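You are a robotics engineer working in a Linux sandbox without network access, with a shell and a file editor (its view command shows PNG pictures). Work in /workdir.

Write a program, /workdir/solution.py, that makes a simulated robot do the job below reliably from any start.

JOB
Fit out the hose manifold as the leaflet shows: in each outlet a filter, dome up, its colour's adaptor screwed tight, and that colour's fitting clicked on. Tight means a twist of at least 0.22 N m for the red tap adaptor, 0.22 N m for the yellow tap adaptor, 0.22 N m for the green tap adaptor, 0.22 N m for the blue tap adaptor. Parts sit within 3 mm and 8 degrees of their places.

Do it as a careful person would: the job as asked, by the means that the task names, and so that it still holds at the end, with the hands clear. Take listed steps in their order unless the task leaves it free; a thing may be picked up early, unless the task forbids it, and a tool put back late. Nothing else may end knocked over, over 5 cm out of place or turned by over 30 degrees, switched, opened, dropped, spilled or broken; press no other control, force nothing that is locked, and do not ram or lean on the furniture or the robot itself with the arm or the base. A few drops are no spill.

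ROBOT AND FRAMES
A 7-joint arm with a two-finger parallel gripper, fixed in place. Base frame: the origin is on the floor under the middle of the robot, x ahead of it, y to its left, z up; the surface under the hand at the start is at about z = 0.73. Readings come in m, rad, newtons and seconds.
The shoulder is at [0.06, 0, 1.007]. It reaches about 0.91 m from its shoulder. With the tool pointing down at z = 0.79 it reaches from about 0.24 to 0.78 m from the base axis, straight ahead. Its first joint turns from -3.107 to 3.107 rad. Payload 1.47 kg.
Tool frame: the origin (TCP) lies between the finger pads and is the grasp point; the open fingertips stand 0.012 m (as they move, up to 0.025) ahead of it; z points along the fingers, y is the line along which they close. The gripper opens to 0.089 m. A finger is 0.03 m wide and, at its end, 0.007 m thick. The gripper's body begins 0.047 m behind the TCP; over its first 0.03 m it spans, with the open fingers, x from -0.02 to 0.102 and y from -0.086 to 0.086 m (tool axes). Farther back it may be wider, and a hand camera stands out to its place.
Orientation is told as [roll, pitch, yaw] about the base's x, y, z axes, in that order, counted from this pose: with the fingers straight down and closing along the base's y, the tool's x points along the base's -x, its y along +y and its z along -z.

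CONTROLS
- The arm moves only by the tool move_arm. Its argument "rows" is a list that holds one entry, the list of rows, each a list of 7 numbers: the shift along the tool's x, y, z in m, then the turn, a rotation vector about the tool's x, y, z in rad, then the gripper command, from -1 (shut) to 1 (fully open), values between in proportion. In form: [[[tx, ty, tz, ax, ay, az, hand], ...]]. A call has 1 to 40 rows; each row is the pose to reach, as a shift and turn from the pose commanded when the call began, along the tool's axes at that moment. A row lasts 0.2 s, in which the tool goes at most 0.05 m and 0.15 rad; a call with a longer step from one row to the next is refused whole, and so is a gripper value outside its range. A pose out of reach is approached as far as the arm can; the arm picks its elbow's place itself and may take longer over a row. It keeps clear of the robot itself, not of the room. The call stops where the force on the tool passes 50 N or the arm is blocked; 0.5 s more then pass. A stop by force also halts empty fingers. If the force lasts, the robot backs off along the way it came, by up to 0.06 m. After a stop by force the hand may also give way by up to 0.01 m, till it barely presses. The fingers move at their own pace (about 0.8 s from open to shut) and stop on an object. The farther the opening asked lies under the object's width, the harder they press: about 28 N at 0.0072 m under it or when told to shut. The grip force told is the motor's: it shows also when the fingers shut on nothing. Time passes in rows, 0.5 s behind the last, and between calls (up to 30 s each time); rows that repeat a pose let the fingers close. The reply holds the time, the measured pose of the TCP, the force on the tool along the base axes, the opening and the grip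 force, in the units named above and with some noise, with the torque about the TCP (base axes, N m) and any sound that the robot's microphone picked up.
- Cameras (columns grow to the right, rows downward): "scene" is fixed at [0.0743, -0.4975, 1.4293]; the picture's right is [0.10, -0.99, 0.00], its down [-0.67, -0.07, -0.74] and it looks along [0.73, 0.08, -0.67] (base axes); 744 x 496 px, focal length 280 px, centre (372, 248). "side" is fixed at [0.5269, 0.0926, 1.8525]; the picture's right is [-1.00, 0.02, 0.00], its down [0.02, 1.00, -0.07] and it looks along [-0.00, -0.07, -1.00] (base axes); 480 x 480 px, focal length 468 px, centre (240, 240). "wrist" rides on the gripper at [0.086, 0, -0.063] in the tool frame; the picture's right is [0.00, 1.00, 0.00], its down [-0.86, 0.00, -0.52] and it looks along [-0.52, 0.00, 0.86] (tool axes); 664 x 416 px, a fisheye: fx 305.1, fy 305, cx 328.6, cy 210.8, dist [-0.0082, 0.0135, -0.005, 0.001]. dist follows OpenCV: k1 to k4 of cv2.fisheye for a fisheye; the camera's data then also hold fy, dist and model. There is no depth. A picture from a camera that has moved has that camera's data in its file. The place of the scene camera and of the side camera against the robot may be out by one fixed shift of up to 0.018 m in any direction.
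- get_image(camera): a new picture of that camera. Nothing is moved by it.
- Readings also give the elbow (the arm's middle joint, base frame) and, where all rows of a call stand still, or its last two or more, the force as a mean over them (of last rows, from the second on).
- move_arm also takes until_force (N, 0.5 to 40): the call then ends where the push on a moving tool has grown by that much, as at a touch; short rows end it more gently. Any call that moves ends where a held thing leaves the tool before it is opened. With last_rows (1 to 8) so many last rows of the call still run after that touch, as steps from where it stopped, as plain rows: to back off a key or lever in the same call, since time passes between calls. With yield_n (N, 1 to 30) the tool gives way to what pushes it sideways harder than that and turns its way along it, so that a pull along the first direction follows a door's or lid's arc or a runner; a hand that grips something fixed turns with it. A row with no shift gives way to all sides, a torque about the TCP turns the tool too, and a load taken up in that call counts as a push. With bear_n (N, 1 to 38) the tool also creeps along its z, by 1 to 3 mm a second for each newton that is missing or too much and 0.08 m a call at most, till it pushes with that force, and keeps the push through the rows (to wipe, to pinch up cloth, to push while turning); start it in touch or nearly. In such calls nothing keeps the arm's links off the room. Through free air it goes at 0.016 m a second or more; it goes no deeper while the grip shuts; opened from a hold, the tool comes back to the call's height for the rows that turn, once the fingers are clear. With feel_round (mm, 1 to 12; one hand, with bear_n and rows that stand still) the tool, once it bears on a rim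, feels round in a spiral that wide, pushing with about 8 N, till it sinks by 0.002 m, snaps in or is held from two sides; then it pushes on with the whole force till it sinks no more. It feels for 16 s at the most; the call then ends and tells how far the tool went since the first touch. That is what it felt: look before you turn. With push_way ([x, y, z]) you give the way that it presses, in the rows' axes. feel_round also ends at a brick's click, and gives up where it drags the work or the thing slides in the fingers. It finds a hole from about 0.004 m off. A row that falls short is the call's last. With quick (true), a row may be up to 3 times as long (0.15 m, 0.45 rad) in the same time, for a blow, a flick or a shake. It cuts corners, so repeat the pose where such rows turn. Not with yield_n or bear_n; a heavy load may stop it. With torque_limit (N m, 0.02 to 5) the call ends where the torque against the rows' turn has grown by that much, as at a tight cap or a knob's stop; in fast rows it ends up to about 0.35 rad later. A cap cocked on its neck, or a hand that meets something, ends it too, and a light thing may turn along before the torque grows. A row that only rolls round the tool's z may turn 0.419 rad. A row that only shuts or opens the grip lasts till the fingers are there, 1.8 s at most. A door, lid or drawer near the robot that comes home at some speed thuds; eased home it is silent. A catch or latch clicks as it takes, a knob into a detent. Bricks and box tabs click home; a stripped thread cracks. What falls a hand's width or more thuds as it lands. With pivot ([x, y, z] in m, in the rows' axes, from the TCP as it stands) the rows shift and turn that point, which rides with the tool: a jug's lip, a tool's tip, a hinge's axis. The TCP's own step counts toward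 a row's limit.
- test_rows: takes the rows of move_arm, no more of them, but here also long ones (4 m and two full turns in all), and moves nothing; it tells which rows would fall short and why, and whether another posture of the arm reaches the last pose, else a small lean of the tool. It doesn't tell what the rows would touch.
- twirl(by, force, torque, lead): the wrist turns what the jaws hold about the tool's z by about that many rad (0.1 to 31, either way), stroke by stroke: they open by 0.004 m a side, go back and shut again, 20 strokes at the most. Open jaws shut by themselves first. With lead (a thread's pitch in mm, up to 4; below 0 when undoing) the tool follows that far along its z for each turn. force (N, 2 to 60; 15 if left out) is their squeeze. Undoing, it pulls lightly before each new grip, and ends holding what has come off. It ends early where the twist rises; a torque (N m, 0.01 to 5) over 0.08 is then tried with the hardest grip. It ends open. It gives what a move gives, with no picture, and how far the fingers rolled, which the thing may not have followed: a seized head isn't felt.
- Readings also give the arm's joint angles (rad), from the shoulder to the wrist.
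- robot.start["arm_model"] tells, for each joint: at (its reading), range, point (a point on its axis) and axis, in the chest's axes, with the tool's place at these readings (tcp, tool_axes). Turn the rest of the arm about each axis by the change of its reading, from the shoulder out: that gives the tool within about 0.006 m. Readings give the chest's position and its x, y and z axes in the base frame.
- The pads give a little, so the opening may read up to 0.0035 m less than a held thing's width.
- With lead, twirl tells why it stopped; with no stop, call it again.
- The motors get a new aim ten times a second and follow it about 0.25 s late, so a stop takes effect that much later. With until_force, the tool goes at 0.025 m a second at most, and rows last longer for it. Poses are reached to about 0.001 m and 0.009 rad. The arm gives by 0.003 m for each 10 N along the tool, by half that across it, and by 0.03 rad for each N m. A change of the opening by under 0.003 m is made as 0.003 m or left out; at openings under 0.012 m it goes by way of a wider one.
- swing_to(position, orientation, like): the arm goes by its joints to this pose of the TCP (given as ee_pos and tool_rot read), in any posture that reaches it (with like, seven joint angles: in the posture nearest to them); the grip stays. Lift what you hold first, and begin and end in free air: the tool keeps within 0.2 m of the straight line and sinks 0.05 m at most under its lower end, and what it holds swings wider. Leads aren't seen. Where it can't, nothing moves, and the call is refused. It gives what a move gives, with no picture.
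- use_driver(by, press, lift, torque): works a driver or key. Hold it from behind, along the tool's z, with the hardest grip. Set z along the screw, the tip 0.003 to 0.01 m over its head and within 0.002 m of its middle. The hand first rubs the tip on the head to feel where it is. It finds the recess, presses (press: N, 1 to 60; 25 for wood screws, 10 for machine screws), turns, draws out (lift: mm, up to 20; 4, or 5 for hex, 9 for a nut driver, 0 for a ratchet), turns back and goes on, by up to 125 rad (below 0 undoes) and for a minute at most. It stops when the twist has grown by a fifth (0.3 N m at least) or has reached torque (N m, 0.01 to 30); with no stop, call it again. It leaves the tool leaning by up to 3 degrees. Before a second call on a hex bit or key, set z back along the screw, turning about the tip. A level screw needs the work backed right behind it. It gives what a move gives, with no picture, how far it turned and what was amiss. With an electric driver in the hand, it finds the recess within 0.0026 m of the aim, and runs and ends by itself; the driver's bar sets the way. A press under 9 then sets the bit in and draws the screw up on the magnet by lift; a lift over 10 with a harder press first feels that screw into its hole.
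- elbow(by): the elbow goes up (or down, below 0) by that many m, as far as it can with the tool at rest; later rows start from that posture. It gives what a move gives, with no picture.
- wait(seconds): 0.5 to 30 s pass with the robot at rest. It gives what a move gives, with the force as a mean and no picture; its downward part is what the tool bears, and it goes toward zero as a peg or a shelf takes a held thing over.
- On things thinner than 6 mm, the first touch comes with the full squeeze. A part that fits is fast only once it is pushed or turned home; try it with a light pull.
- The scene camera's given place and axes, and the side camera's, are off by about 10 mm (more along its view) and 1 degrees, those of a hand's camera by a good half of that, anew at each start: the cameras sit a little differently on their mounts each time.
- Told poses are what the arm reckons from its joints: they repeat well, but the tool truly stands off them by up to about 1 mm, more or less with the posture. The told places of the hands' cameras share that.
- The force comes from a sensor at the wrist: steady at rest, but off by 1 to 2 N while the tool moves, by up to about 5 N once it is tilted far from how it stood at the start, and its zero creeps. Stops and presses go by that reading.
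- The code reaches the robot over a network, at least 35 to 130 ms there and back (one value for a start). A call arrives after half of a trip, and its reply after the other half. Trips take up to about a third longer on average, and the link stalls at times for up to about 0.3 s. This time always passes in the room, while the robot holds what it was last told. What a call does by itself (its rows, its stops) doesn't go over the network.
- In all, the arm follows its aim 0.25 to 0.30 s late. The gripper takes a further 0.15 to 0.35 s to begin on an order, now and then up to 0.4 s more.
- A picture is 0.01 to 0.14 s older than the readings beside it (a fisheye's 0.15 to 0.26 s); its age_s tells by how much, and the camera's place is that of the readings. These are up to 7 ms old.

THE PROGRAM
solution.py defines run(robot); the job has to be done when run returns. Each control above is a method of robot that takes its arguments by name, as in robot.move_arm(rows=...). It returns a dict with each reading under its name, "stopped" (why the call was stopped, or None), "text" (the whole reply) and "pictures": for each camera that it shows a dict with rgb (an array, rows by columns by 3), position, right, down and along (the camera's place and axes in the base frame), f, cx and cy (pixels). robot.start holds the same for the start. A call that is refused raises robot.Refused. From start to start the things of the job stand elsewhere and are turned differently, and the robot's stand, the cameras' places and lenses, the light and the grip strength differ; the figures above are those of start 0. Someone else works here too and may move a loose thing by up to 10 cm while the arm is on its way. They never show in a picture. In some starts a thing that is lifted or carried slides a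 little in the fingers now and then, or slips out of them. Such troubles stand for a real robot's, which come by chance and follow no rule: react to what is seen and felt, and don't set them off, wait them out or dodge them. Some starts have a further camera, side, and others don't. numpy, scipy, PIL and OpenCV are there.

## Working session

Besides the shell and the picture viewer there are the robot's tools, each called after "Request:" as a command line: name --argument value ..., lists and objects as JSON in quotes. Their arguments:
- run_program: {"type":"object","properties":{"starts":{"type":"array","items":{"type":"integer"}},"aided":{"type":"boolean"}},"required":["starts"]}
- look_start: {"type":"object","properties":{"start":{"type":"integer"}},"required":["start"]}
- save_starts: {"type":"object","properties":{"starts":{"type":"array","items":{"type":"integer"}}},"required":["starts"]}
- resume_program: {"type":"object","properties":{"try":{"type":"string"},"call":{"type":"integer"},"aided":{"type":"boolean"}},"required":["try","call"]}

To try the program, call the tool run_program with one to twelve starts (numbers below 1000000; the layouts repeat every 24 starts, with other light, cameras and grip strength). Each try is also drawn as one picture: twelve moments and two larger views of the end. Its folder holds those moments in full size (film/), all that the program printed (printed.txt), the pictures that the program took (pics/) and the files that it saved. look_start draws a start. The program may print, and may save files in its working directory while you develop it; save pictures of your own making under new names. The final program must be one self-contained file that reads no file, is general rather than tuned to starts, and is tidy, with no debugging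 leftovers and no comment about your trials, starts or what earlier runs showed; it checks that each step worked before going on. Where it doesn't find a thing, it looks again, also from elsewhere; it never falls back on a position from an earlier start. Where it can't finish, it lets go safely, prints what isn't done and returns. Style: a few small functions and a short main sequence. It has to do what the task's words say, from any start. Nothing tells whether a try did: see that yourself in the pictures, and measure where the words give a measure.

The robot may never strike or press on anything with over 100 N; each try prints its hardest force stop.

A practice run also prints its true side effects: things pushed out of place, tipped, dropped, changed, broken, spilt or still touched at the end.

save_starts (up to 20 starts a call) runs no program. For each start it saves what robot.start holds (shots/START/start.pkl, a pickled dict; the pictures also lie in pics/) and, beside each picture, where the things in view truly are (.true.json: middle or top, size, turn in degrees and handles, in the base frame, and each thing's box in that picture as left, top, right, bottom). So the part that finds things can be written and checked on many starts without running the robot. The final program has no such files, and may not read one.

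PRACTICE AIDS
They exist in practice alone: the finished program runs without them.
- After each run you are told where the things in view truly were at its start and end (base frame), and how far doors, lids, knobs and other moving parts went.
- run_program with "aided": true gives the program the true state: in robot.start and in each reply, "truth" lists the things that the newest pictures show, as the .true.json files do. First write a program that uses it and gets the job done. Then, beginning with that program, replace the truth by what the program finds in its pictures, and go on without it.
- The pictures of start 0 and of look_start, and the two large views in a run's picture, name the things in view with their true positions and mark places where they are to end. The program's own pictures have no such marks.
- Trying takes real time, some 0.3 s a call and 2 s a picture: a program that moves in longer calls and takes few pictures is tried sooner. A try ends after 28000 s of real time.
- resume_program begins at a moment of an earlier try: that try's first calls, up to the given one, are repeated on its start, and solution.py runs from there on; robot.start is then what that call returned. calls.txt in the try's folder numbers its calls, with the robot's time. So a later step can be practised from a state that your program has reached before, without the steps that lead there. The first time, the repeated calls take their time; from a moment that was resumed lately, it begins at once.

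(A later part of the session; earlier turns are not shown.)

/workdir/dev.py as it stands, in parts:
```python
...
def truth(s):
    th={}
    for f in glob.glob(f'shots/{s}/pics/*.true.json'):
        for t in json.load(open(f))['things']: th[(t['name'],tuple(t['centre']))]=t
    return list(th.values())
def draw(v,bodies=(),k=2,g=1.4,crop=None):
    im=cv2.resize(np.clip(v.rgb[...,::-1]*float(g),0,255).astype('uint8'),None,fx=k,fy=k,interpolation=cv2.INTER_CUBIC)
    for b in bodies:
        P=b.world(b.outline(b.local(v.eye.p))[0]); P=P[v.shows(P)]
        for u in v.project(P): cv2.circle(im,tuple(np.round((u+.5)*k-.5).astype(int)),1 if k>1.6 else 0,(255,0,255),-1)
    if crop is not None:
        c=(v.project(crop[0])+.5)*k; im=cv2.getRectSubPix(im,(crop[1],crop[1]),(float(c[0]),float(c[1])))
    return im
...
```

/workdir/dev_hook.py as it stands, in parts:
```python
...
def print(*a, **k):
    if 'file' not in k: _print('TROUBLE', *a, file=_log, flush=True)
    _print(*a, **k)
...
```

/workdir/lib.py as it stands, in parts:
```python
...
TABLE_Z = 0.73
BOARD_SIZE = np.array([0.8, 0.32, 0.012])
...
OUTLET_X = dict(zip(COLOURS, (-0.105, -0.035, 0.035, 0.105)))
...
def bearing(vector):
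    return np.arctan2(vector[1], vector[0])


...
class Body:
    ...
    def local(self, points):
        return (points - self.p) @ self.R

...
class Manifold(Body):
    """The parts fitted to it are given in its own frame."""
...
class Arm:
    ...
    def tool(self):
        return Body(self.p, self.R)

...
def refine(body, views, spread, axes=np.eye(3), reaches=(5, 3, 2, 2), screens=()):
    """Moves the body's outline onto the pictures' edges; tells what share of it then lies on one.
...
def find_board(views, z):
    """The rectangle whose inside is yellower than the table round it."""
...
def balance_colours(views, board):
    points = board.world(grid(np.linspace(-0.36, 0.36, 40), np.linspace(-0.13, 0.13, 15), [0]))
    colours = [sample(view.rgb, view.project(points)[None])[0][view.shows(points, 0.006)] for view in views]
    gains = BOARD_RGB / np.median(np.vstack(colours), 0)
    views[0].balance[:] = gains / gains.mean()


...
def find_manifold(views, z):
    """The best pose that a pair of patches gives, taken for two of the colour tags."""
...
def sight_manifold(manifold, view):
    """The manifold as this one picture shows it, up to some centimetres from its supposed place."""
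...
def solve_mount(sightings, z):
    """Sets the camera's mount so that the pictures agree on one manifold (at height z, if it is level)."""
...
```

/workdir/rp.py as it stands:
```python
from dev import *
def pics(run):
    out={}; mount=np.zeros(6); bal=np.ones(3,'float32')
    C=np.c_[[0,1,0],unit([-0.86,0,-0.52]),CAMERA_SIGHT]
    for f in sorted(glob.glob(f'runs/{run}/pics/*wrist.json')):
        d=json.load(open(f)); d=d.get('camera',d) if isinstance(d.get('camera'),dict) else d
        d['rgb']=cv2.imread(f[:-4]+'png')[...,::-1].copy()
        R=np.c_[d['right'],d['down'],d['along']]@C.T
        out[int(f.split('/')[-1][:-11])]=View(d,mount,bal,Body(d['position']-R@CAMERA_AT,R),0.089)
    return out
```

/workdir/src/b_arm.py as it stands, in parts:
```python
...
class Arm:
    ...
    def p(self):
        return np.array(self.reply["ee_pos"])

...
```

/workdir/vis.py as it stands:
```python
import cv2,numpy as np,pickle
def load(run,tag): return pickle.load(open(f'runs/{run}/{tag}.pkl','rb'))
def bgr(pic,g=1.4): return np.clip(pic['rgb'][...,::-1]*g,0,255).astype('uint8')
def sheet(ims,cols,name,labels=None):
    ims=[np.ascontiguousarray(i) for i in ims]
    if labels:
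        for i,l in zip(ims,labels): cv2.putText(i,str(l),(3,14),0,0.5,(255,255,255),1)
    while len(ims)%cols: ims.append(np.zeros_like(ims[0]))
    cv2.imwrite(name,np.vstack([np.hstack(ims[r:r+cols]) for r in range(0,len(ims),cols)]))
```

```bash
cd /workdir && cat src/c_vision.py
```

```text
# ---------------------------------------------------------------- pictures

# hue from, hue to (degrees) and least saturation, once the board is balanced to its own colour
HUES = {"red": (-25, 14, 0.33), "yellow": (37, 65, 0.56), "green": (80, 170, 0.22), "blue": (190, 255, 0.33)}
BOARD_RGB = np.array([1.0, 0.8, 0.57])


class View:
    """A picture of the hand camera. All share its mount (a shift and turn off the told place) and colour balance."""

    def __init__(self, picture, mount, balance, tool, opening):
        self.mount, self.balance, self.tool, self.opening = mount, balance, tool, opening
        self.told = Body(picture["position"], rot(rotvec(np.c_[picture["right"], picture["down"], picture["along"]])))
        self.focal = np.array([picture["f"], picture["fy"]])
        self.centre = np.array([picture["cx"], picture["cy"]]) - 0.5
        self.bend = np.r_[np.asarray(picture["dist"])[::-1], 1.0]
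        self.rgb = picture["rgb"]
        self.size = np.array(self.rgb.shape[1::-1])

    @property
    def eye(self):
        return Body(self.told.world(self.mount[:3]), self.told.R @ rot(self.mount[3:]))

    def project(self, points):
        x = self.eye.local(points)
        off_axis = np.arctan2(np.hypot(x[..., 0], x[..., 1]), x[..., 2])[..., None]
        return unit(x[..., :2]) * off_axis * np.polyval(self.bend, off_axis ** 2) * self.focal + self.centre

    def rays(self, pixels):
        x = (pixels - self.centre) / self.focal
        off_axis = bent = np.linalg.norm(x, axis=-1, keepdims=True)
        for _ in range(3):
            off_axis = bent / np.polyval(self.bend, off_axis ** 2)
        return np.concatenate([unit(x) * np.sin(off_axis), np.cos(off_axis)], -1) @ self.eye.R.T

    def on_level(self, pixels, z):
        rays = self.rays(pixels)
        return self.eye.p + rays * (z - self.eye.p[2]) / np.minimum(rays[..., 2:], -1e-3)

    def shows(self, points, margin=0.001):
        """Which points are inside the picture and not behind a finger."""
        pixels = self.project(points)
        seen = np.all((pixels > 6) & (pixels < self.size - [7, 40]), -1)
        seen &= np.linalg.norm((pixels - self.centre) / self.focal, axis=-1) < 1.0
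        eye, tip, face = self.tool.local(self.eye.p), fingertip(self.opening), self.opening / 2
        way = self.tool.local(points) - eye + 1e-9
        for low, high in (([-0.015, face, tip - 0.02], [0.015, face + 0.008, tip]),
                          ([-0.015, face, tip - 0.05], [0.015, face + 0.016, tip - 0.015]),
                          ([-0.018, face, -0.1], [0.018, face + 0.045, tip - 0.043])):
            for mirror in (np.ones(3), np.array([1, -1, 1])):
                a, b = ((np.array(low) - margin) * mirror - eye) / way, ((np.array(high) + margin) * mirror - eye) / way
                seen &= np.minimum(a, b).max(-1) > np.minimum(np.maximum(a, b).min(-1), 0.97)
        return seen

    def hsv(self):
        hsv = cv2.cvtColor(cv2.GaussianBlur(self.rgb * self.balance / 255, (0, 0), 0.7), cv2.COLOR_RGB2HSV)
        hsv[..., 0] = (hsv[..., 0] + 60) % 360 - 60
        return hsv

    def masks(self):
        """For each colour, and for grey and black, which pixels show it."""
        hue, saturation, value = cv2.split(self.hsv())
        masks = {colour: (hue > low) & (hue < high) & (saturation > least) & (value > 0.06)
                 for colour, (low, high, least) in HUES.items()}
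        plain = ~masks["green"] & ~masks["blue"] & ~masks["red"]
        around = cv2.medianBlur((200 * value).astype(np.uint8), 81) / 200
        masks["black"] = plain & (saturation < 0.4) & (value < 0.62 * around)
        masks["grey"] = plain & ((saturation < 0.25) | (hue > 80)) & (value > 0.5 * around)
        return {colour: mask.astype(np.float32) for colour, mask in masks.items()}

    def free_of(self, screens):
        """The pixels that show none of these bodies."""
        mask = np.ones(self.rgb.shape[:2], np.float32)
        for hull in (hull for screen in screens for hull in screen.hulls()):
            cv2.fillConvexPoly(mask, cv2.convexHull(np.round(self.project(hull)).astype(np.int32)), 0)
        return mask

    def edges(self, pixels, normals, reach):
        """How far along each normal the best edge lies, and how strong it is."""
        image = cv2.GaussianBlur(self.rgb.astype(np.float32), (0, 0), 0.6)
        image = 1.6 * image - image.mean(2, keepdims=True)
        t = np.arange(-reach - 1, reach + 1.1, 0.5)
        lines = pixels[:, None] + normals[:, None] * t[:, None]
        across = (normals[:, ::-1] * [-1, 1])[:, None]
        profiles = sum(sample(image, lines + k * across, cv2.INTER_CUBIC) for k in (-1, 0, 1)) / 3
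        slope, t = np.linalg.norm(profiles[:, 2:] - profiles[:, :-2], axis=2), t[2:-2]
        before, here, after = slope[:, :-2], slope[:, 1:-1], slope[:, 2:]
        peaks = here * (here >= before) * (here >= after)
        best = np.arange(len(pixels)), np.argmax(peaks * np.exp(-0.75 * (t / reach) ** 2), 1)
        finer = (before - after)[best] / np.minimum((before - 2 * here + after)[best], -1e-6)
        return t[best[1]] + 0.25 * np.clip(finer, -2, 2), peaks[best]


def sample(image, pixels, method=cv2.INTER_LINEAR):
    """The image's values at a two-dimensional array of pixels."""
    return cv2.remap(image, pixels.astype(np.float32), None, method)


def blobs(mask, least):
    """Middles and areas of the mask's patches."""
    _, _, stats, middles = cv2.connectedComponentsWithStats(mask.astype(np.uint8))
    areas = stats[1:, cv2.CC_STAT_AREA]
    return middles[1:][areas >= least], areas[areas >= least]


def edge_terms(body, view, reach, screens):
    """Per outline point: how its pixel follows the body's pose, its edge's offset and strength."""
    eye = view.eye.p
    points, tangents = body.outline(body.local(eye))
    points, tangents = body.world(points), tangents @ body.R.T
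    seen = view.shows(points)
    for screen in screens:
        seen &= ~screen.hides(screen.local(points), screen.local(eye))
    if not seen.any():
        return np.zeros((0, 6)), np.zeros(0), np.zeros(0)
    points, tangents = points[seen], tangents[seen]
    pixels = view.project(points)
    normals = unit(view.project(points + 1e-5 * tangents) - pixels)[:, ::-1] * [-1, 1]
    slopes = np.stack([np.sum((view.project(points + 1e-5 * e) - pixels) * normals, 1) for e in np.eye(3)], 1) * 1e5
    return np.hstack([slopes, np.cross(points - body.p, slopes)]), *view.edges(pixels, normals, reach)


def refine(body, views, spread, axes=np.eye(3), reaches=(5, 3, 2, 2), screens=()):
    """Moves the body's outline onto the pictures' edges; tells what share of it then lies on one.

    The spread says how far the pose may be off, as shifts and turns along the given axes.
    """
    basis = np.kron(np.eye(2), axes) * spread
    moved = np.zeros(6)
    for reach in reaches:
        J, offsets, strengths = joined([edge_terms(body, view, reach, screens) for view in views])
        if len(offsets) < 20:
            return 0.0
        J, change = J @ basis, np.zeros(6)
        for scale in (reach, reach / 2, reach / 4, reach / 5):
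            weights = np.minimum(strengths / 15, 1) ** 2 / (1 + ((offsets - J @ change) / scale) ** 2) / scale
            change = np.linalg.solve(J.T * weights @ J + 8 * np.eye(6), J.T * weights @ offsets - 8 * moved)
        moved += change
        body.p, body.R = body.p + (basis @ change)[:3], rot((basis @ change)[3:]) @ body.R
    return np.mean((np.abs(offsets - J @ change) < 0.9) & (strengths > 3))


def top_view(views, values, z, xs, ys, screens=()):
    """Per-pixel values of several pictures, averaged on a level grid; NaN where none shows it."""
    points = grid(xs, ys, [z]).reshape(len(xs), len(ys), 3)
    total, weight = 0.0, 0.0
    for view in views:
        pixels = view.project(points)
        share = view.shows(points, 0.006) * sample(view.free_of(screens), pixels) * unit(view.eye.p - points)[..., 2] ** 8
        value = sample(values(view), pixels).reshape(*share.shape, -1)
        total, weight = total + share[..., None] * value, weight + share[..., None]
    return np.squeeze(total / np.where(weight > 0, weight, np.nan))


# ---------------------------------------------------------------- finding the board and the manifold

def find_board(views, z):
    """The rectangle whose inside is yellower than the table round it."""
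    cell = 0.005
    xs, ys = np.arange(0.2, 1.05, cell), np.arange(-0.75, 0.85, cell)
    hue = top_view(views, lambda view: view.hsv()[..., 0], z, xs, ys)
    hue = np.nan_to_num(np.clip(hue - np.nanmedian(hue), -7, 7)).astype(np.float32)
    offsets = np.arange(-90, 91) * cell
    best = None
    for yaw in np.radians(np.arange(0, 180, 1.5)):
        inset = Board(np.zeros(3), yawed(yaw)).inset(grid(offsets, offsets, [0])).reshape(len(offsets), -1)
        inner, outer = (inset > 0) & (inset < 0.03), (inset < 0) & (inset > -0.03)
        contrast = cv2.filter2D(hue, -1, inner / inner.sum() - outer / outer.sum(), borderType=cv2.BORDER_CONSTANT)
        _, score, _, (j, i) = cv2.minMaxLoc(contrast)
        if best is None or score > best[0]:
            best = score, Board([xs[i], ys[j], z], yawed(yaw))
    if best[0] < 2:
        return None
    refine(best[1], views, [0.01, 0.01, 1e-6, 1e-6, 1e-6, 0.02], reaches=(5, 3, 2))
    return best[1]


def balance_colours(views, board):
    points = board.world(grid(np.linspace(-0.36, 0.36, 40), np.linspace(-0.13, 0.13, 15), [0]))
    colours = [sample(view.rgb, view.project(points)[None])[0][view.shows(points, 0.006)] for view in views]
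    gains = BOARD_RGB / np.median(np.vstack(colours), 0)
    views[0].balance[:] = gains / gains.mean()


def find_table_ends(views, board):
    """The y at which the table's wood ends on either side of the board; a wall may stand there."""
    ends = []
    for side in (-1, 1):
        ys = board.p[1] + side * (BOARD_SIZE[0] / 2 + np.arange(0.04, 0.3, 0.005))
        saturation = top_view(views, lambda view: view.hsv()[..., 1], TABLE_Z, board.p[0] + np.linspace(-0.15, 0.15, 31), ys)
        profile = np.median(np.nan_to_num(saturation), 0)
        ends.append(ys[np.argmax(np.r_[profile[:-1] < 0.75 * np.median(profile[:12]), True])])
    return ends


def far_side(board):
    """A stand-in for the leaflet that keeps the hand out of all the room behind the board."""
    return Leaflet([board.p[0] + BOARD_SIZE[1] / 2 + 0.03, board.p[1], TABLE_Z], rot([0, LEAFLET_LEAN, 0]), BOARD_SIZE[0])


def find_leaflet(views, board):
    """The foot edge of the white sheet behind the board."""
    xs = board.p[0] + BOARD_SIZE[1] / 2 + np.arange(-0.03, 0.13, 0.003)
    ys = board.p[1] + np.arange(-0.45, 0.45, 0.003)
    saturation, value = np.moveaxis(top_view(views, lambda view: view.hsv()[..., 1:], TABLE_Z, xs, ys), 2, 0)
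    white = (saturation < 0.7 * np.nanpercentile(saturation, 80)) & (value > np.nanpercentile(value, 30))
    white &= (board.inset(grid(xs, ys, [TABLE_Z])) < -0.005).reshape(white.shape)
    white = cv2.morphologyEx(white.astype(np.uint8), cv2.MORPH_OPEN, np.ones((2, 9)))
    columns = np.flatnonzero(white.any(0))
    x, y = xs[white.argmax(0)[columns]], ys[columns]
    best = np.zeros(len(x), bool)
    for i in range(0, len(x) - 50, 3):
        on_line = np.abs(x - x[i] - (y - y[i]) * (x[i + 50] - x[i]) / (y[i + 50] - y[i])) < 0.005
        best = max(best, on_line, key=np.sum)
    if best.sum() < 90:
        return far_side(board)
    slope, offset = np.polyfit(y[best], x[best], 1)
    middle, width = (y[best].max() + y[best].min()) / 2, max(np.ptp(y[best]), 2 * LEAFLET_SIZE[1] - np.ptp(y[best]))
    return Leaflet([offset + slope * middle - 0.003, middle, TABLE_Z], yawed(-slope) @ rot([0, LEAFLET_LEAN, 0]), width)


def manifold_match(manifold, view, masks, shifts=np.zeros((1, 2))):
    """For each shift in pixels, how well the tags and the bar show their colours."""
    brass = np.maximum(masks["yellow"], (view.rgb.min(2) > 110) & (view.rgb[..., 0] > 215))
    patches = [(masks[c], grid(x + np.linspace(-0.014, 0.014, 5), TAG_Y + np.linspace(-0.007, 0.007, 4), [TAG_Z]))
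               for c, x in OUTLET_X.items()]
    patches.append((brass, grid(np.add.outer([-0.07, 0, 0.07], [-0.01, 0, 0.01]).ravel(), [-0.013, 0, 0.013], [BAR_TOP])))
    score = 0.0
    for mask, points in patches:
        pixels = view.project(manifold.world(points))
        score = score + sample(mask, pixels + shifts[:, None]).mean(1) / len(patches)
    return score


def find_manifold(views, z):
    """The best pose that a pair of patches gives, taken for two of the colour tags."""
    best = 0.55, None, None
    for view in views:
        masks = view.masks()
        spots = {c: view.on_level(blobs(masks[c], 15)[0], z + TAG_Z) for c in ("red", "green", "blue")}
        for first, second in (("red", "blue"), ("red", "green"), ("green", "blue")):
            apart = OUTLET_X[second] - OUTLET_X[first]
            for a, b in ((a, b) for a in spots[first] for b in spots[second]):
                if abs(np.linalg.norm(b - a) / apart - 1) < 0.12:
                    R = yawed(np.arctan2(*(b - a)[1::-1]))
                    manifold = Manifold((a + b) / 2 - R @ [OUTLET_X[first] + apart / 2, TAG_Y, TAG_Z], R)
                    score = manifold_match(manifold, view, masks)[0]
                    if score > best[0]:
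                        best = score, manifold, view
    _, manifold, view = best
    if manifold is not None:
        refine(manifold, [view], [0.01, 0.01, 0.005, 0.03, 0.05, 0.05], manifold.R)
    return manifold


def sight_manifold(manifold, view):
    """The manifold as this one picture shows it, up to some centimetres from its supposed place."""
    shifts = grid(np.arange(-44, 45, 2), np.arange(-44, 45, 2))
    score = manifold_match(manifold, view, view.masks(), shifts)
    middle = manifold.world(UP * TAG_Z)
    shift = shifts[score > score.max() - 0.02].mean(0)
    seen = Manifold(manifold.p + view.on_level(view.project(middle) + shift, middle[2]) - middle, manifold.R, manifold.fitted)
    share = refine(seen, [view], [0.01, 0.01, 0.01, 0.05, 0.05, 0.05], reaches=(9, 6, 4, 3, 2, 2))
    return seen if share > 0.55 else None


def solve_mount(sightings, z):
    """Sets the camera's mount so that the pictures agree on one manifold (at height z, if it is level)."""
    marks = np.vstack([grid(list(OUTLET_X.values()), [0], [SEAT_Z, RIM_Z]),
                       grid(list(OUTLET_X.values()), [TAG_Y - 0.009, TAG_Y + 0.009], [TAG_Z])])
    pixels = [view.project(seen.world(marks)) for view, seen in sightings]
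    shown = [view.shows(seen.world(marks)) for view, seen in sightings]
    mount, first = sightings[0][0].mount, sightings[0][1]

    def posed(x):
        return Manifold(first.p + x[6:9], rot(x[9:]) @ first.R)

    def misfit(x, level):
        mount[:] = x[:6]
        points = posed(x).world(marks)
        errors = [(view.project(points) - seen)[used].ravel() for (view, _), seen, used in zip(sightings, pixels, shown)]
        return np.concatenate(errors + [x[:6] * 30, np.full(20, level * 2000 * (posed(x).p[2] - z))])

    x, level = np.r_[mount, np.zeros(6)], False
    for _ in range(2):
        x = least_squares(misfit, x, loss="soft_l1", f_scale=0.4, x_scale=1e-3, args=(level,)).x
        level = angle_between(posed(x).axis, UP) < 0.02
    return posed(x), np.sqrt(np.mean(misfit(x, False) ** 2))


# ---------------------------------------------------------------- finding the parts

def silhouette(part, view, corner, size):
    """A window of the picture as the part would fill it: 1 for its colour and 2 for grey."""
    window = np.zeros((size, size), np.uint8)
    level = (part.local(view.eye.p) - part.base)[2]
    ring = circle(1.0, 0.0, 16)[0]
    sections = sorted(part.kind.sections, key=lambda s: -max(s[0] - level, level - s[1]))
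    points = np.array([[ring * s[2] + UP * s[0], ring * s[3] + UP * s[1]] for s in sections]).reshape(-1, 32, 3)
    for pixels, section in zip(view.project(part.world(points + part.base)) - corner, sections):
        cv2.fillConvexPoly(window, cv2.convexHull(np.round(pixels * 8).astype(np.int32)), 1 + section[4], shift=3)
    return window


class Patch:
    """The colours that a picture shows round a place, to be matched with parts."""

    def __init__(self, view, colour, place, play, screens=()):
        self.view = view
        scale = view.focal[0] / np.linalg.norm(place - view.eye.p)
        self.size, self.play = int(0.08 * scale), int(play * scale)
        self.rim = np.ones((2 * max(1, round(0.0025 * scale)) + 1,) * 2, np.uint8)
        self.corner = np.round(view.project(place) - self.size / 2)
        span = np.arange(-self.play, self.size + self.play)
        pixels = self.corner + np.stack(np.meshgrid(span, span), -1)
        known = view.shows(view.eye.p + view.rays(pixels) * view.focal[0] / scale, 0.002)
        known = known * sample(view.free_of(screens), pixels)
        masks = view.masks()
        self.grey = sample(masks["grey"], pixels) * known
        self.colour = sample(masks[colour], pixels) * known
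        self.known = known

    def match(self, part):
        """How well the part fits at its best shift (1 is perfect), and its middle's pixel then."""
        window = silhouette(part, self.view, self.corner, self.size)
        solid = np.minimum(window, 1)
        rim = (cv2.dilate(solid, self.rim) - solid).astype(np.float32)
        own = (window == 1).astype(np.float32)
        band = solid - own
        gain = cv2.matchTemplate(self.colour, own - band - rim, cv2.TM_CCORR)
        if band.any():
            gain += cv2.matchTemplate(self.grey, band, cv2.TM_CCORR)
        shown = cv2.matchTemplate(self.known, own + band, cv2.TM_CCORR)
        _, score, _, shift = cv2.minMaxLoc(gain / np.maximum(shown, 0.8 * solid.sum()))
        return score, self.view.project(part.p) + shift - self.play


def meeting_point(views, pixels, z):
    """Where the rays through these pixels meet, leaning to the level z where they say little."""
    A, b = 0.01 * np.outer(UP, UP), 0.01 * UP * z
    for view, pixel in zip(views, pixels):
        ray = view.rays(pixel)
        across = np.eye(3) - np.outer(ray, ray)
        A, b = A + across, b + across @ view.eye.p
    return np.linalg.solve(A, b)


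def trial_axes():
    rings = [circle(np.sin(tilt), np.cos(tilt), count)[0] for tilt, count in
             ((0.0, 1), (0.45, 6), (0.95, 12), (np.pi / 2, 20), (2.05, 14), (np.pi, 1))]
    return np.vstack(rings)


def likeness(part, views, screens):
    return np.mean([Patch(view, part.colour, part.p, 0.002, screens).match(part)[0] for view in views])


def recognise(scene, views, colour, place, tries):
    """The part of that colour near the place, with how well it matches the pictures and rests on the ground."""
    screens = [scene.manifold, scene.leaflet]

    def rated(part, spread, bonus=0.0):
        share = refine(part, views, spread, reaches=(4, 3, 2, 2))
        return (likeness(part, views, screens) + share) / 2 - 20 * scene.gap(part) + bonus, part

    patches = [Patch(view, colour, place, 0.018, screens) for view in views]
    kinds = [FILTER] if colour == "black" else [ADAPTOR, FITTING[colour]]
    trials = []
    for part in (Part(kind, colour, place, axis) for kind in kinds for axis in trial_axes()):
        scores, pixels = zip(*(patch.match(part) for patch in patches))
        part.p = meeting_point(views, pixels, scene.floor(place) + part.depth(part.axis))
        trials.append((np.mean(scores) - 8 * scene.gap(part), part))
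    chosen = []
    for _, part in sorted(trials, key=lambda trial: -trial[0]):
        if len(chosen) < tries and not any(c.kind is part.kind and c.axis @ part.axis > 0.94 for c in chosen):
            chosen.append(part)
    results = sorted((rated(part, [0.005] * 3 + [0.25] * 3) for part in chosen), key=lambda result: -result[0])
    best = results[0][1]
    results += [rated(best.at(best.p, way * best.axis), [0.005] * 3 + [0.25] * 3) for way in (1, -1)]
    for part in [part for _, part in results if part.axis[2] > 0.9][:2]:
        standing = part.at([*part.p[:2], scene.floor(part.p) - part.base[2]], UP)
        results.append(rated(standing, [0.005, 0.005] + [1e-6] * 4, bonus=0.06))
    return max(results, key=lambda result: result[0])


def colour_spots(views, xs, ys, z, screens):
    """Colour and place of each patch on the table that could be a part."""
    names = (*COLOURS, "black")
    maps = top_view(views, lambda view: np.dstack([*map(view.masks().get, names)]), z, xs, ys, screens)
    cell = xs[1] - xs[0]
    spots = []
    for k, colour in enumerate(names):
        mask = cv2.morphologyEx((maps[..., k] > 0.35).astype(np.uint8), cv2.MORPH_CLOSE, np.ones((5, 5)))
        for (j, i), area in zip(*blobs(mask, 1e-4 / cell ** 2)):
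            if area * cell ** 2 < 0.005:
                spots.append((colour, np.array([xs[0] + i * cell, ys[0] + j * cell, z])))
    return spots
```

```bash
cd /workdir && cat > t.py <<'EOF'
from rp import *
run=sys.argv[1] if False else '037_start9622'
V=pics(run); K=sorted(V); print(len(K),K[:30])
views=[V[k] for k in K[:2]]
board=find_board(views,TABLE_Z+BOARD_SIZE[2]); balance_colours(views,board); m=find_manifold(views,board.p[2]); print(board.p,m.p)
S=[(V[k],s) for k in K[2:9] for s in [sight_manifold(m,V[k])] if s]
m,mis=solve_mount(S,board.p[2]); print(len(S),m.p,mis,views[0].mount)
for k in K[2:9]:
    s=Manifold(m.p,m.R); print(k,refine(s,[V[k]],[0.003, 0.003, 0.0005, 0.002, 0.002, 0.02], reaches=(6, 4, 2, 2)),(s.p-m.p)*1000, V[k].rgb.mean((0,1)))
pickle.dump((m.p,m.R,views[0].mount.copy(),views[0].balance.copy()),open('t.pkl','wb'))
cv2.imwrite('t.png',np.vstack([np.hstack([draw(V[k],[m],k=1.2,g=1.0) for k in K[i:i+2]]) for i in (2,4)]))
EOF
python3 t.py; cat runs/037_start9622/printed.txt | head -20; grep -n "def look" -A16 src/b_arm.py
```

```text
259 [0, 4, 7, 11, 15, 18, 22, 25, 29, 33, 36, 40, 43, 47, 50, 54, 58, 62, 67, 77, 81, 85, 88, 92, 95, 99, 102, 105, 109, 113]
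[0.5743 0.1185 0.742 ] [0.4953 0.1111 0.7523]
7 [0.5017 0.1191 0.742 ] 0.23601889575695484 [ 0.009  -0.0002  0.0142 -0.0012 -0.0019  0.0043]
7 0.9098837209302325 [ 0.029  -0.0602  0.0643] [81.0984 63.8041 45.558 ]
11 0.8432601880877743 [-0.0511 -0.0578 -0.0132] [74.6094 56.8979 38.0516]
15 0.9223880597014925 [-0.0832 -0.1889 -0.0891] [85.4621 67.5045 48.1297]
18 0.9528023598820059 [-0.0629  0.0931  0.0133] [85.0542 65.7811 45.0039]
22 0.9505813953488372 [-0.0008  0.242   0.1037] [85.6285 64.571  41.5507]
25 0.9577039274924471 [-0.0809  0.2048  0.0021] [81.8791 62.5043 41.3628]
29 0.8985074626865671 [ 0.5337 -0.2595  0.0069] [84.8193 66.385  47.0951]
filter of the red outlet: the hand met something on its way down to the filter
filter of the red outlet: the manifold has moved
filter of the yellow outlet: the filter is not at its place
filter of the green outlet: the filter is not at its place
filter of the blue outlet: the manifold has moved
filter of the blue outlet: the manifold has moved
adaptor of the red outlet: the red adaptor has moved
adaptor of the red outlet: the manifold has moved
coupler of the red outlet: the manifold has moved
reducer of the yellow outlet: the yellow adaptor has moved
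All four outlets are fitted out.
164:    def look(self):
165-        self.force()
166-        picture = self.robot.get_image(camera="wrist")["pictures"]["wrist"]
167-        return View(picture, self.mount, self.balance, self.tool, self.opening)
168-
169-
```

View /workdir/t.png

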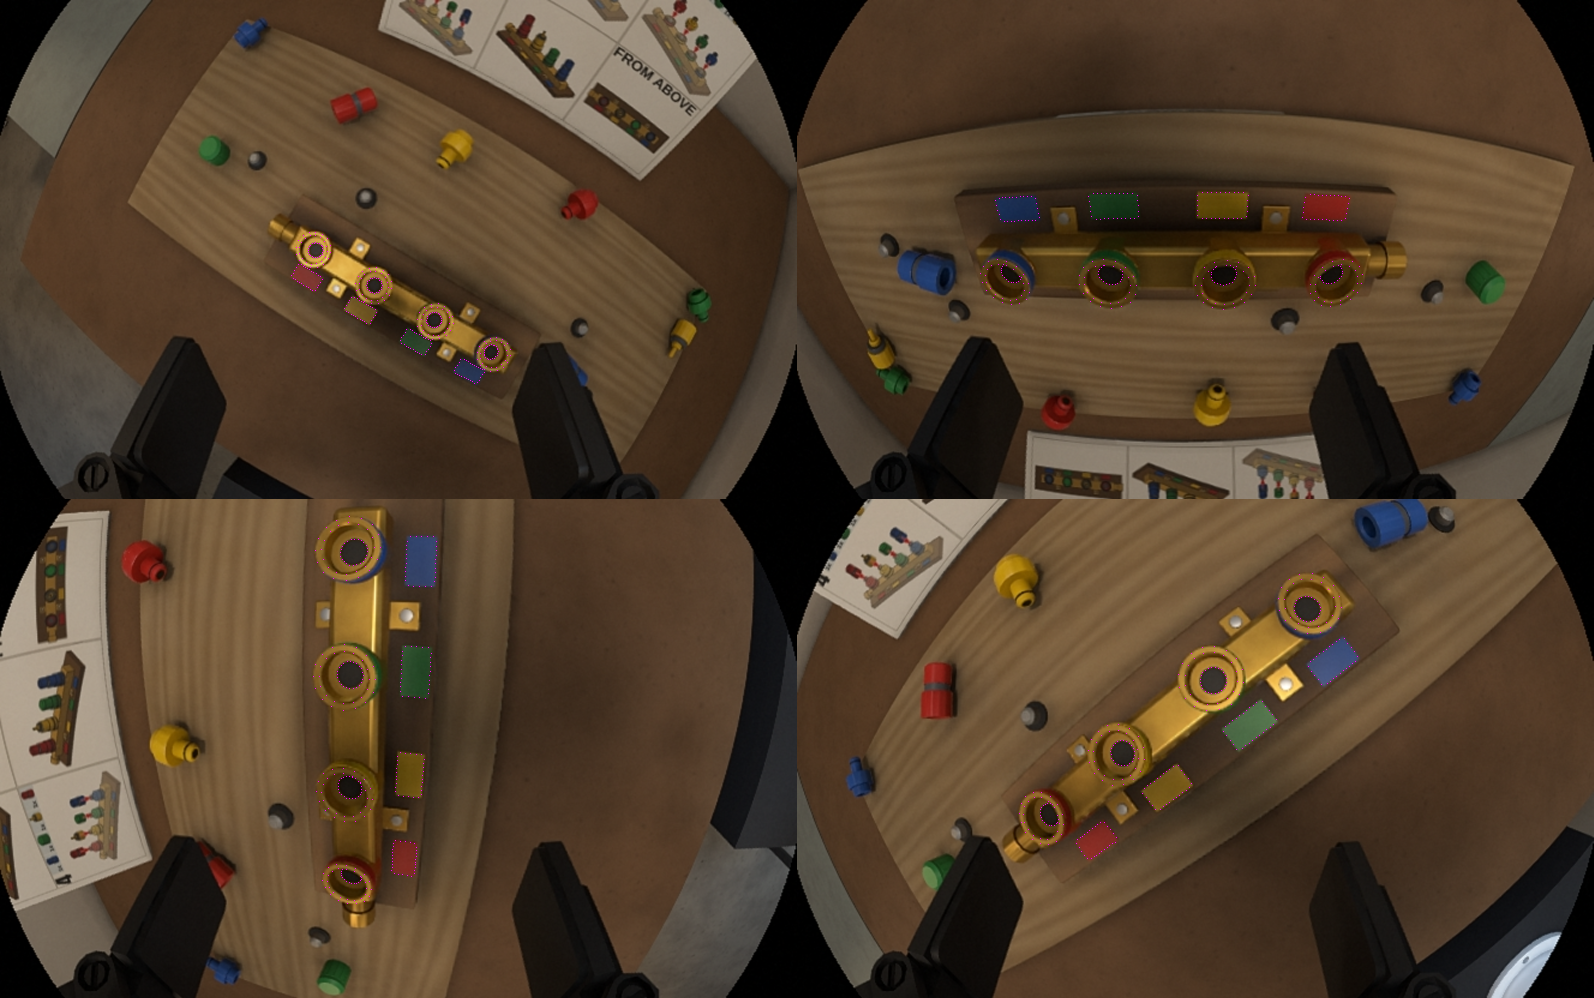

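```bash
cd /workdir && cat > t.py <<'EOF'
from rp import *
run='037_start9622'
V=pics(run); K=sorted(V)
p,R,mount,bal=pickle.load(open('t.pkl','rb')); V[0].mount[:]=mount; V[0].balance[:]=bal
m=Manifold(p,R); ims=[]
for k in K:
    v=V[k]; l=m.local(v.tool.p)
    if abs(l[1])<0.006 and l[2]<0.16 and v.tool.R[2,2]<-.99 and min(abs(l[0]-x) for x in OUTLET_X.values())<0.006:
        v.opening=0.014 if l[2]<0.105 else 0.033
        s=Manifold(m.p,m.R); sh=refine(s,[v],[0.003, 0.003, 0.0005, 0.002, 0.002, 0.02], reaches=(6, 4, 2, 2))
        print(k,l,round(sh,2),(s.p-m.p)*1000,round(bearing(m.R.T@v.tool.R[:,0]),2))
        if len(ims)<9: ims.append(cv2.putText(draw(v,[s],k=1,g=1.6),f'{k} {sh:.2f}',(10,30),0,1,(255,255,255),2))
cv2.imwrite('t.png',np.vstack([np.hstack(ims[i:i+3]) for i in (0,3,6)]))
EOF
python3 t.py
```

```text
131 [-0.1045 -0.0047  0.1175] 0.78 [-0.073   0.5234 -0.1067] -1.53
134 [-0.1043 -0.0047  0.1499] 0.82 [-0.0805  0.1997 -0.2077] -1.53
196 [-0.104  -0.0047  0.1179] 0.76 [-0.8891 -0.2029  0.4672] 1.62
227 [-0.0348  0.0016  0.1185] 0.82 [ 0.1336  0.2223 -0.0281] -1.52
282 [0.036  0.0018 0.1183] 0.74 [ 0.1777 -0.2655  0.0319] 1.61
332 [0.1058 0.0044 0.1184] 0.69 [ 0.5815 -0.5126 -0.1778] 1.61
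335 [0.1052 0.0044 0.1502] 0.72 [ 0.442  -0.4843 -0.1567] 1.61
394 [0.106  0.004  0.1199] 0.78 [0.5381 0.1731 0.2261] -1.79
397 [0.1063 0.0035 0.1504] 0.78 [ 0.4137 -0.0164  0.2003] -1.79
460 [0.1061 0.004  0.1199] 0.85 [ 0.1179 -0.0028  0.3518] -1.0
565 [-0.1042 -0.0046  0.1272] 0.68 [-0.2661  0.209  -0.1515] -1.53
568 [-0.1044 -0.0044  0.1499] 0.67 [-0.2214  0.3733 -0.1537] -1.53
627 [-0.1044 -0.0047  0.1272] 0.58 [-0.6612 -0.2697  0.2475] 1.61
699 [-0.0346  0.0006  0.127 ] 0.62 [-1.0136  0.4156  0.0113] -1.52
786 [0.0358 0.0015 0.1283] 0.41 [-1.2376 -0.7518  0.1205] 1.62
879 [0.1058 0.0019 0.1282] 0.35 [-0.8534 -0.9218 -0.1242] 1.62
1166 [-0.0333 -0.0039  0.1488] 0.42 [-1.9531 -0.5829 -0.039 ] -1.53
1237 [0.0362 0.0011 0.1508] 0.22 [-0.2459 -1.1964 -0.0281] 1.62
1315 [0.1061 0.0019 0.1492] 0.24 [-0.0269 -1.8531 -0.0579] 1.62
```

View /workdir/t.png

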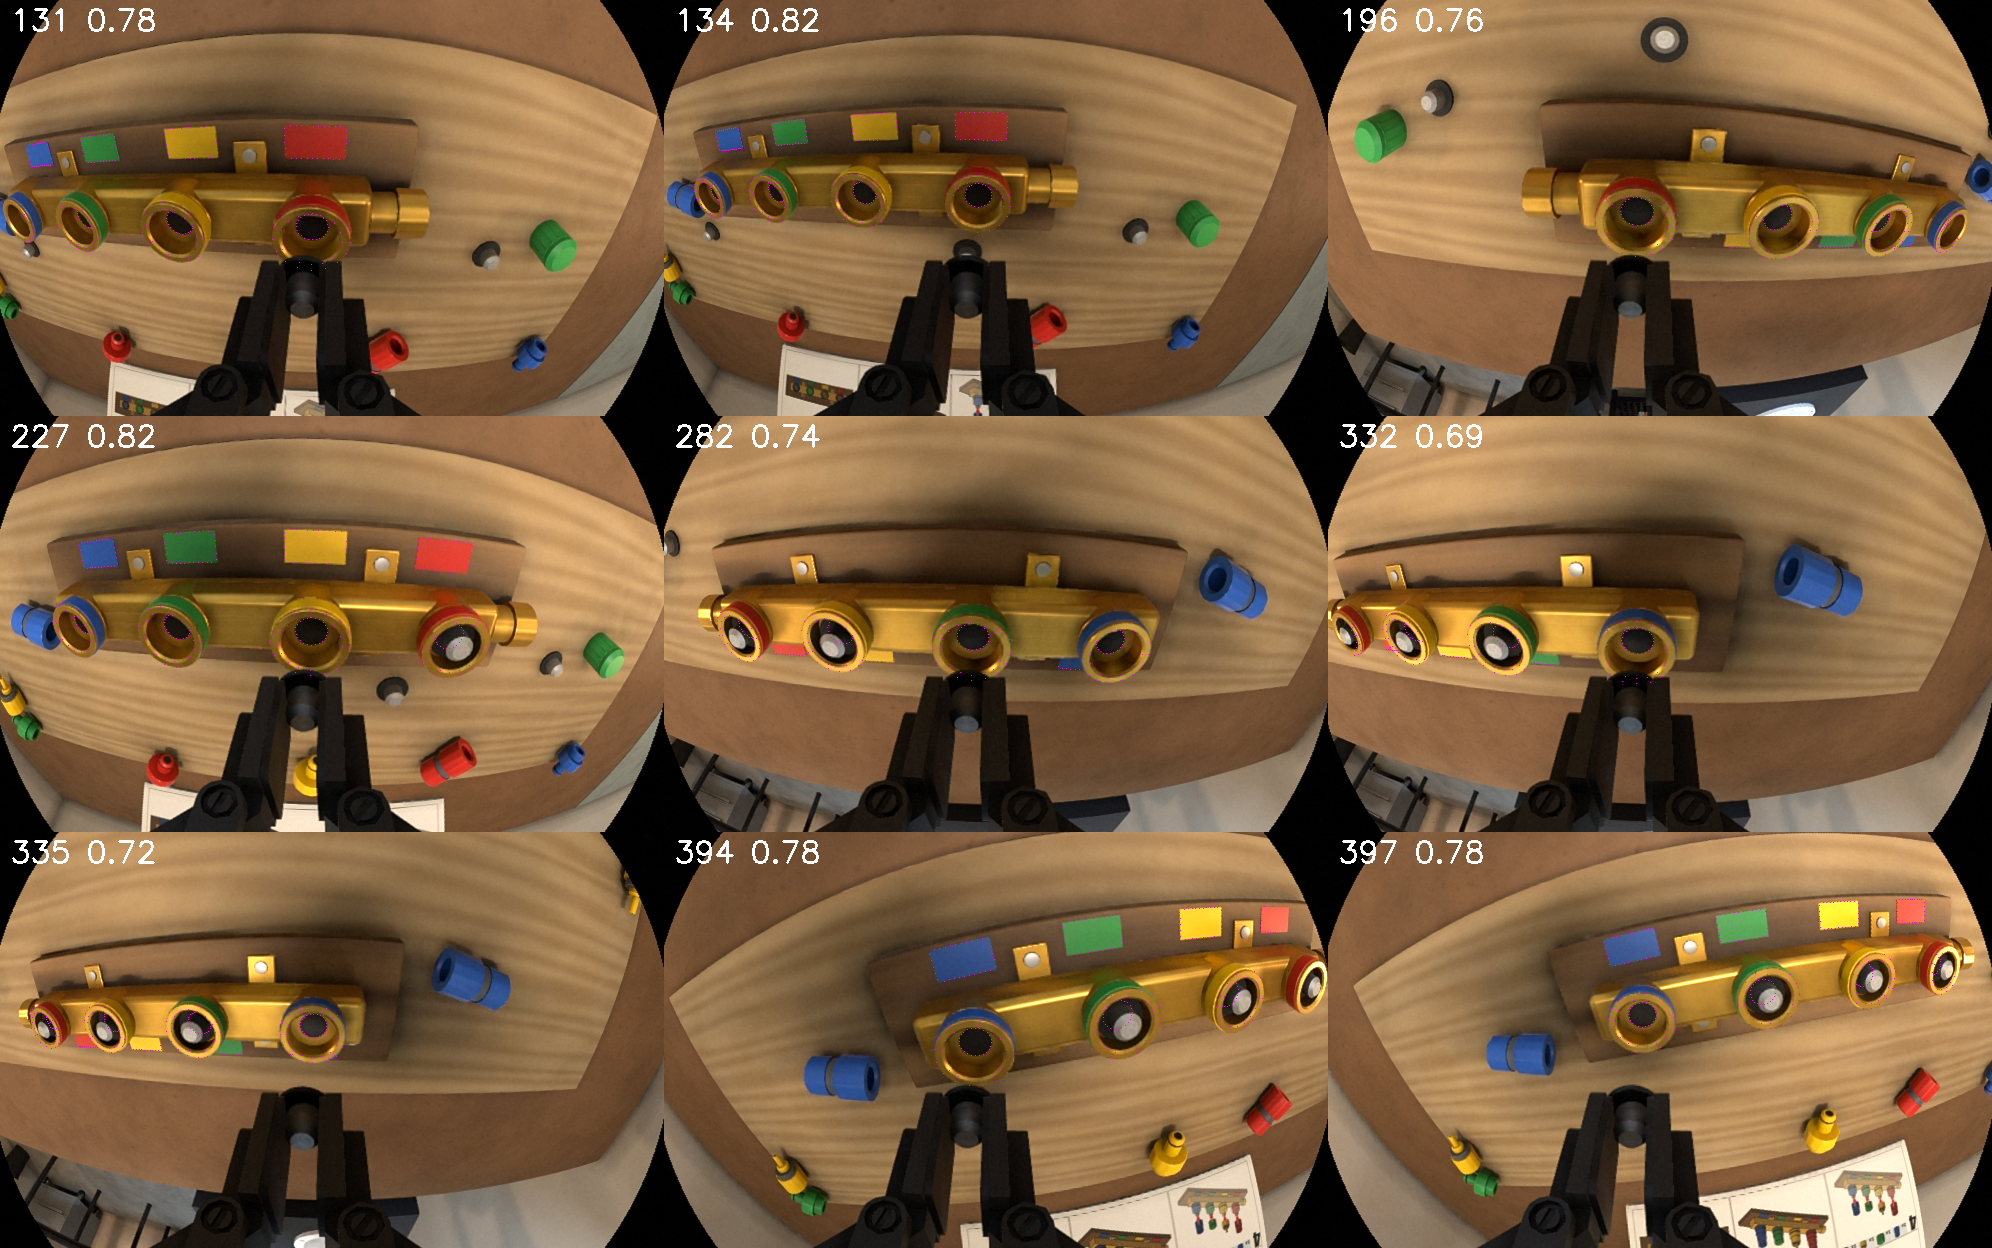

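```bash
cd /workdir && sed -n 43,175p src/b_arm.py
```

```text
    def forward(self, q):
        """TCP, tool axes, and a point on each joint's axis with that axis."""
        R, shift, points, axes = np.tile(np.eye(3), (len(q), 1, 1)), 0.0, [], []
        for j in range(7):
            points.append(R @ self.points[j] + shift)
            axes.append(R @ self.axes[j])
            R = R @ rot(np.outer(q[:, j] - self.at[j], self.axes[j]))
            shift = points[-1] - R @ self.points[j]
        return R @ self.tcp + shift, R @ self.tool, np.stack(points, 1), np.stack(axes, 1)

    def pose(self, q):
        p, R = self.forward(q[None])[:2]
        return Body(p[0], R[0])

    def solve(self, p, R, near=None):
        """Elbow-up postures for these poses, and which of them truly get there."""
        p, R = np.reshape(p, (-1, 3)), np.reshape(R, (-1, 3, 3))
        q = np.zeros((len(p), 7)) + ([0, 0.3, 0, 1.5, 0, 1.2, 0] if near is None else near)
        if near is None:
            wrist = p - 0.25 * R[:, :, 2] - self.shoulder
            q[:, 0] = np.arctan2(wrist[:, 1], wrist[:, 0])
            rest = self.forward(q)[1].transpose(0, 2, 1) @ R
            q[:, 6] = np.arctan2(rest[:, 1, 0] - rest[:, 0, 1], rest[:, 0, 0] + rest[:, 1, 1])
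        for step in range(30):
            tcp, tool, points, axes = self.forward(q)
            error = np.hstack([p - tcp, 0.3 * rotvec(R @ tool.transpose(0, 2, 1))])[..., None]
            Jt = np.concatenate([np.cross(axes, tcp[:, None] - points), 0.3 * axes], 2)
            J, pull = Jt.transpose(0, 2, 1), (q * [0, 0, -0.3, 0, -0.05, 0, 0] * (step < 22))[..., None]
            change = (pull + Jt @ np.linalg.solve(J @ Jt + 2e-4 * np.eye(6), error - J @ pull))[..., 0]
            q = q + change / np.maximum(1, 2 * np.abs(change).max(1, keepdims=True))
            q[:, 6] = (q[:, 6] + np.pi) % (2 * np.pi) - np.pi
            q[:, :6] = np.clip(q[:, :6], np.maximum(self.low + 0.12, [-9, -9, -9, 0.62, -9, -9, -9])[:6], self.high[:6] - 0.15)
        return q, (np.linalg.norm(error[..., 0], axis=1) < 0.001) & (np.abs(q[:, 6]) < self.high[6] - 0.15)

    def arm_spheres(self, q):
        """Middles and radii of spheres that cover the forearm."""
        _, _, points, axes = self.forward(q)
        elbow, wrist = points[:, 3], points[:, 5]
        middles = [wrist + side * axes[:, 5] for side in (-0.04, 0.04)]
        middles += [wrist + share * (elbow - wrist) for share in (0.2, 0.45, 0.7, 1.0)]
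        return np.stack(middles, 1), np.array([0.06, 0.06, 0.08, 0.085, 0.085, 0.08])


class Arm:
    """Moves in the base frame, with the newest readings."""

    def __init__(self, robot):
        self.robot, self.reply = robot, robot.start
        self.model = Kinematics(robot.start)
        self.aim, self.asked = self.tool, FULL_OPENING
        self.held, self.heard = None, ""
        self.mount, self.balance = np.zeros(6), np.ones(3, np.float32)

    def call(self, control, aim=None, **arguments):
        """Runs a control and keeps track of the commanded pose, which the next rows count from."""
        try:
            self.reply = getattr(self.robot, control)(**arguments)
        except self.robot.Refused as refusal:
            raise Trouble(f"{control} was refused: {refusal}") from None
        self.heard += str(self.reply.get("heard", ""))
        aim = aim or self.aim
        there = np.linalg.norm(aim.p - self.p) < 0.0015 and np.linalg.norm(rotvec(aim.R.T @ self.R)) < 0.01
        self.aim = aim if there and not self.reply["stopped"] else self.tool
        return self.reply

    @property
    def p(self):
        return np.array(self.reply["ee_pos"])

    @property
    def R(self):
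        return Rotation.from_euler("xyz", self.reply["tool_rot"]).as_matrix() @ TOOL_DOWN

    @property
    def tool(self):
        return Body(self.p, self.R)

    @property
    def q(self):
        return np.array(self.reply["joint angles"])

    @property
    def opening(self):
        return self.reply["gripper_width"]

    @property
    def gripping(self):
        return self.reply["finger_force"] > 2 and self.opening > self.asked + 0.001

    def rows(self, steps, **options):
        """Runs steps of shift and turn in the tool's axes; tells why they were stopped, if so."""
        hand = float(np.clip(2 * self.asked / FULL_OPENING - 1, -1, 1))
        aim = Body(self.aim.world(steps[-1][:3]), self.aim.R @ rot(steps[-1][3:]))
        return self.call("move_arm", aim, rows=[[[*map(float, s), hand] for s in steps]], **options)["stopped"]

    def move(self, p, R=None, step=0.025, turn=0.1, **options):
        """Goes straight to the pose; tells why it was stopped, if so."""
        way = np.r_[self.aim.local(p), np.zeros(3) if R is None else rotvec(self.aim.R.T @ R)]
        count = min(40, 1 + int(max(np.linalg.norm(way[:3]) / step, np.linalg.norm(way[3:]) / turn)))
        return self.rows([way * k / count for k in range(1, count + 1)], **options)

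    def swing(self, q):
        """Goes to the posture by the joints; where that is refused, row by row along the same way."""
        p, R = self.model.forward(np.linspace(self.q, q, 61)[1:])[:2]
        angles = Rotation.from_matrix(R[-1] @ TOOL_DOWN).as_euler("xyz")
        try:
            pose = dict(position=p[-1].tolist(), orientation=angles.tolist(), like=q.tolist())
            return self.call("swing_to", Body(p[-1], R[-1]), **pose)["stopped"]
        except Trouble:
            halves = (slice(0, 30), slice(30, 60))
            stops = (self.rows(np.c_[self.aim.local(p[k]), rotvec(self.aim.R.T @ R[k])]) for k in halves)
            return next(filter(None, stops), None)

    def grip(self, opening):
        self.asked = opening
        self.rows([np.zeros(6)] * 2)

    def force(self):
        """The force on the tool at rest."""
        return np.array(self.call("wait", seconds=0.5)["mean force"])

    def look(self):
        self.force()
        picture = self.robot.get_image(camera="wrist")["pictures"]["wrist"]
        return View(picture, self.mount, self.balance, self.tool, self.opening)
```

```bash
cd /workdir && cat > t2.py <<'EOF'
from rp import *
import sys
for run in sys.argv[1:]:
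    V=pics(run); K=sorted(V)
    views=[V[k] for k in K[1:3]]
    board=find_board(views,TABLE_Z+BOARD_SIZE[2]); balance_colours(views,board); m=find_manifold(views,board.p[2]); print(run,board.p,m.p,np.degrees(bearing(m.R[:,0])))
    for n in (8,9,10):
        V[0].mount[:]=0
        S=[(V[k],s) for k in K[3:n] for s in [sight_manifold(m,V[k])] if s]
        mm,mis=solve_mount(S,board.p[2]); print(len(S),mm.p,np.degrees(bearing(mm.R[:,0])),mm.axis,mis,views[0].mount)
    m=mm
    for k in K:
        v=V[k]; l=m.local(v.tool.p)
        if abs(l[1])<0.008 and l[2]<0.14 and v.tool.R[2,2]<-.99 and min(abs(l[0]-x) for x in OUTLET_X.values())<0.006:
            print(k,l,round(bearing(m.R.T@v.tool.R[:,0]),2))
EOF
python3 t2.py 037_start9622 037_start9616
```

```text
037_start9622 [0.5734 0.1175 0.742 ] [0.4973 0.1257 0.7554] -92.0093055582939
5 [0.5017 0.1192 0.742 ] -91.09456797834478 [-0.0014  0.006   1.    ] 0.10420519301918481 [ 0.0082 -0.0005  0.0142 -0.0017  0.0025 -0.0146]
6 [0.502  0.1193 0.742 ] -89.72629596826901 [-0.0014  0.0119  0.9999] 0.22002872493874392 [ 0.0064 -0.0008  0.0142 -0.0019  0.0104 -0.0382]
7 [0.5016 0.1191 0.742 ] -92.06103278425292 [-0.0002  0.0006  1.    ] 0.26012099316641546 [ 0.0096 -0.0007  0.0141 -0.0031 -0.0043  0.002 ]
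131 [-0.1045 -0.0046  0.1175] -1.53
196 [-0.104  -0.0046  0.1179] 1.61
227 [-0.0348  0.0015  0.1184] -1.53
282 [0.036  0.0016 0.1183] 1.61
332 [0.1059 0.0041 0.1184] 1.61
394 [0.106  0.0037 0.12  ] -1.79
460 [0.1061 0.0036 0.1199] -1.0
565 [-0.1042 -0.0045  0.1272] -1.53
627 [-0.1044 -0.0046  0.1272] 1.61
699 [-0.0346  0.0006  0.127 ] -1.52
786 [0.0358 0.0013 0.1283] 1.62
879 [0.1058 0.0016 0.1282] 1.62
037_start9616 [0.6117 0.0421 0.742 ] [0.5456 0.0399 0.7379] -93.37892221347494
5 [0.5461 0.0343 0.742 ] -93.40442009474957 [ 0.0019 -0.0027  1.    ] 0.11042269155142764 [ 0.003  -0.003  -0.0054  0.0027  0.0029 -0.0002]
6 [0.5461 0.0343 0.742 ] -93.17039075026251 [ 0.002  -0.0014  1.    ] 0.11451793356734076 [ 0.0027 -0.003  -0.0054  0.0028  0.0039 -0.0042]
7 [0.5461 0.0343 0.742 ] -93.14864901538513 [ 0.0015 -0.0009  1.    ] 0.14257392365711932 [ 0.0027 -0.0029 -0.0054  0.0034  0.0042 -0.0047]
74 [-0.1042  0.0008  0.1193] -1.58
108 [-0.034   0.      0.1195] 1.57
141 [0.0349 0.0003 0.1192] 1.57
173 [0.1055 0.     0.119 ] 1.57
262 [-0.1045  0.0013  0.1279] -1.58
328 [-0.0343 -0.0007  0.128 ] 1.57
393 [ 0.0356 -0.0002  0.129 ] 1.57
459 [0.1061 0.0001 0.1289] 1.57
```

```bash
cd /workdir && ls runs | sed 's/_start.*//' | sort | uniq -c | tail -14; python3 - <<'EOF'
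from dev import *
for s in (12,22):
    print([t for t in truth(s) if t['name']=='hose manifold'])
EOF
ls runs/037_start9622/pics | head; cat runs/037_start9622/pics/004_wrist.json; ls shots
```

```text
      1 024
      1 025
      1 026
      1 027
     12 028
      1 029
     12 030
     12 031
     12 032
     12 033
      1 034
      1 035
      1 036
     12 037
[{'name': 'hose manifold', 'centre': [0.503, -0.009, 0.771], 'size': [0.324, 0.09, 0.058], 'yaw': 105.0, 'tilt': 0, 'foot_top_z': [0.742, 0.8], 'box': [89, 252, 241, 311]}]
[{'name': 'hose manifold', 'centre': [0.502, 0.122, 0.771], 'size': [0.324, 0.09, 0.058], 'yaw': -92.0, 'tilt': 0, 'foot_top_z': [0.742, 0.8], 'box': [196, 217, 299, 344]}]
000_scene.json
000_scene.png
000_side.json
000_side.png
000_wrist.json
000_wrist.png
004_wrist.json
004_wrist.png
007_wrist.json
007_wrist.png
{"position": [0.52, -0.0497, 1.1702], "right": [-0.4745, -0.8802, 0.0054], "down": [-0.8791, 0.4736, -0.0554], "along": [0.0462, -0.031, -0.9984], "f": 305.1, "cx": 328.6, "cy": 210.8, "fy": 305.0, "dist": [-0.0082, 0.0135, -0.005, 0.001], "model": "fisheye", "age_s": 0.227}0
1
10
11
12
13
14
15
16
17
18
19
2
20
21
22
23
3
4
5
6
7
8
9
```

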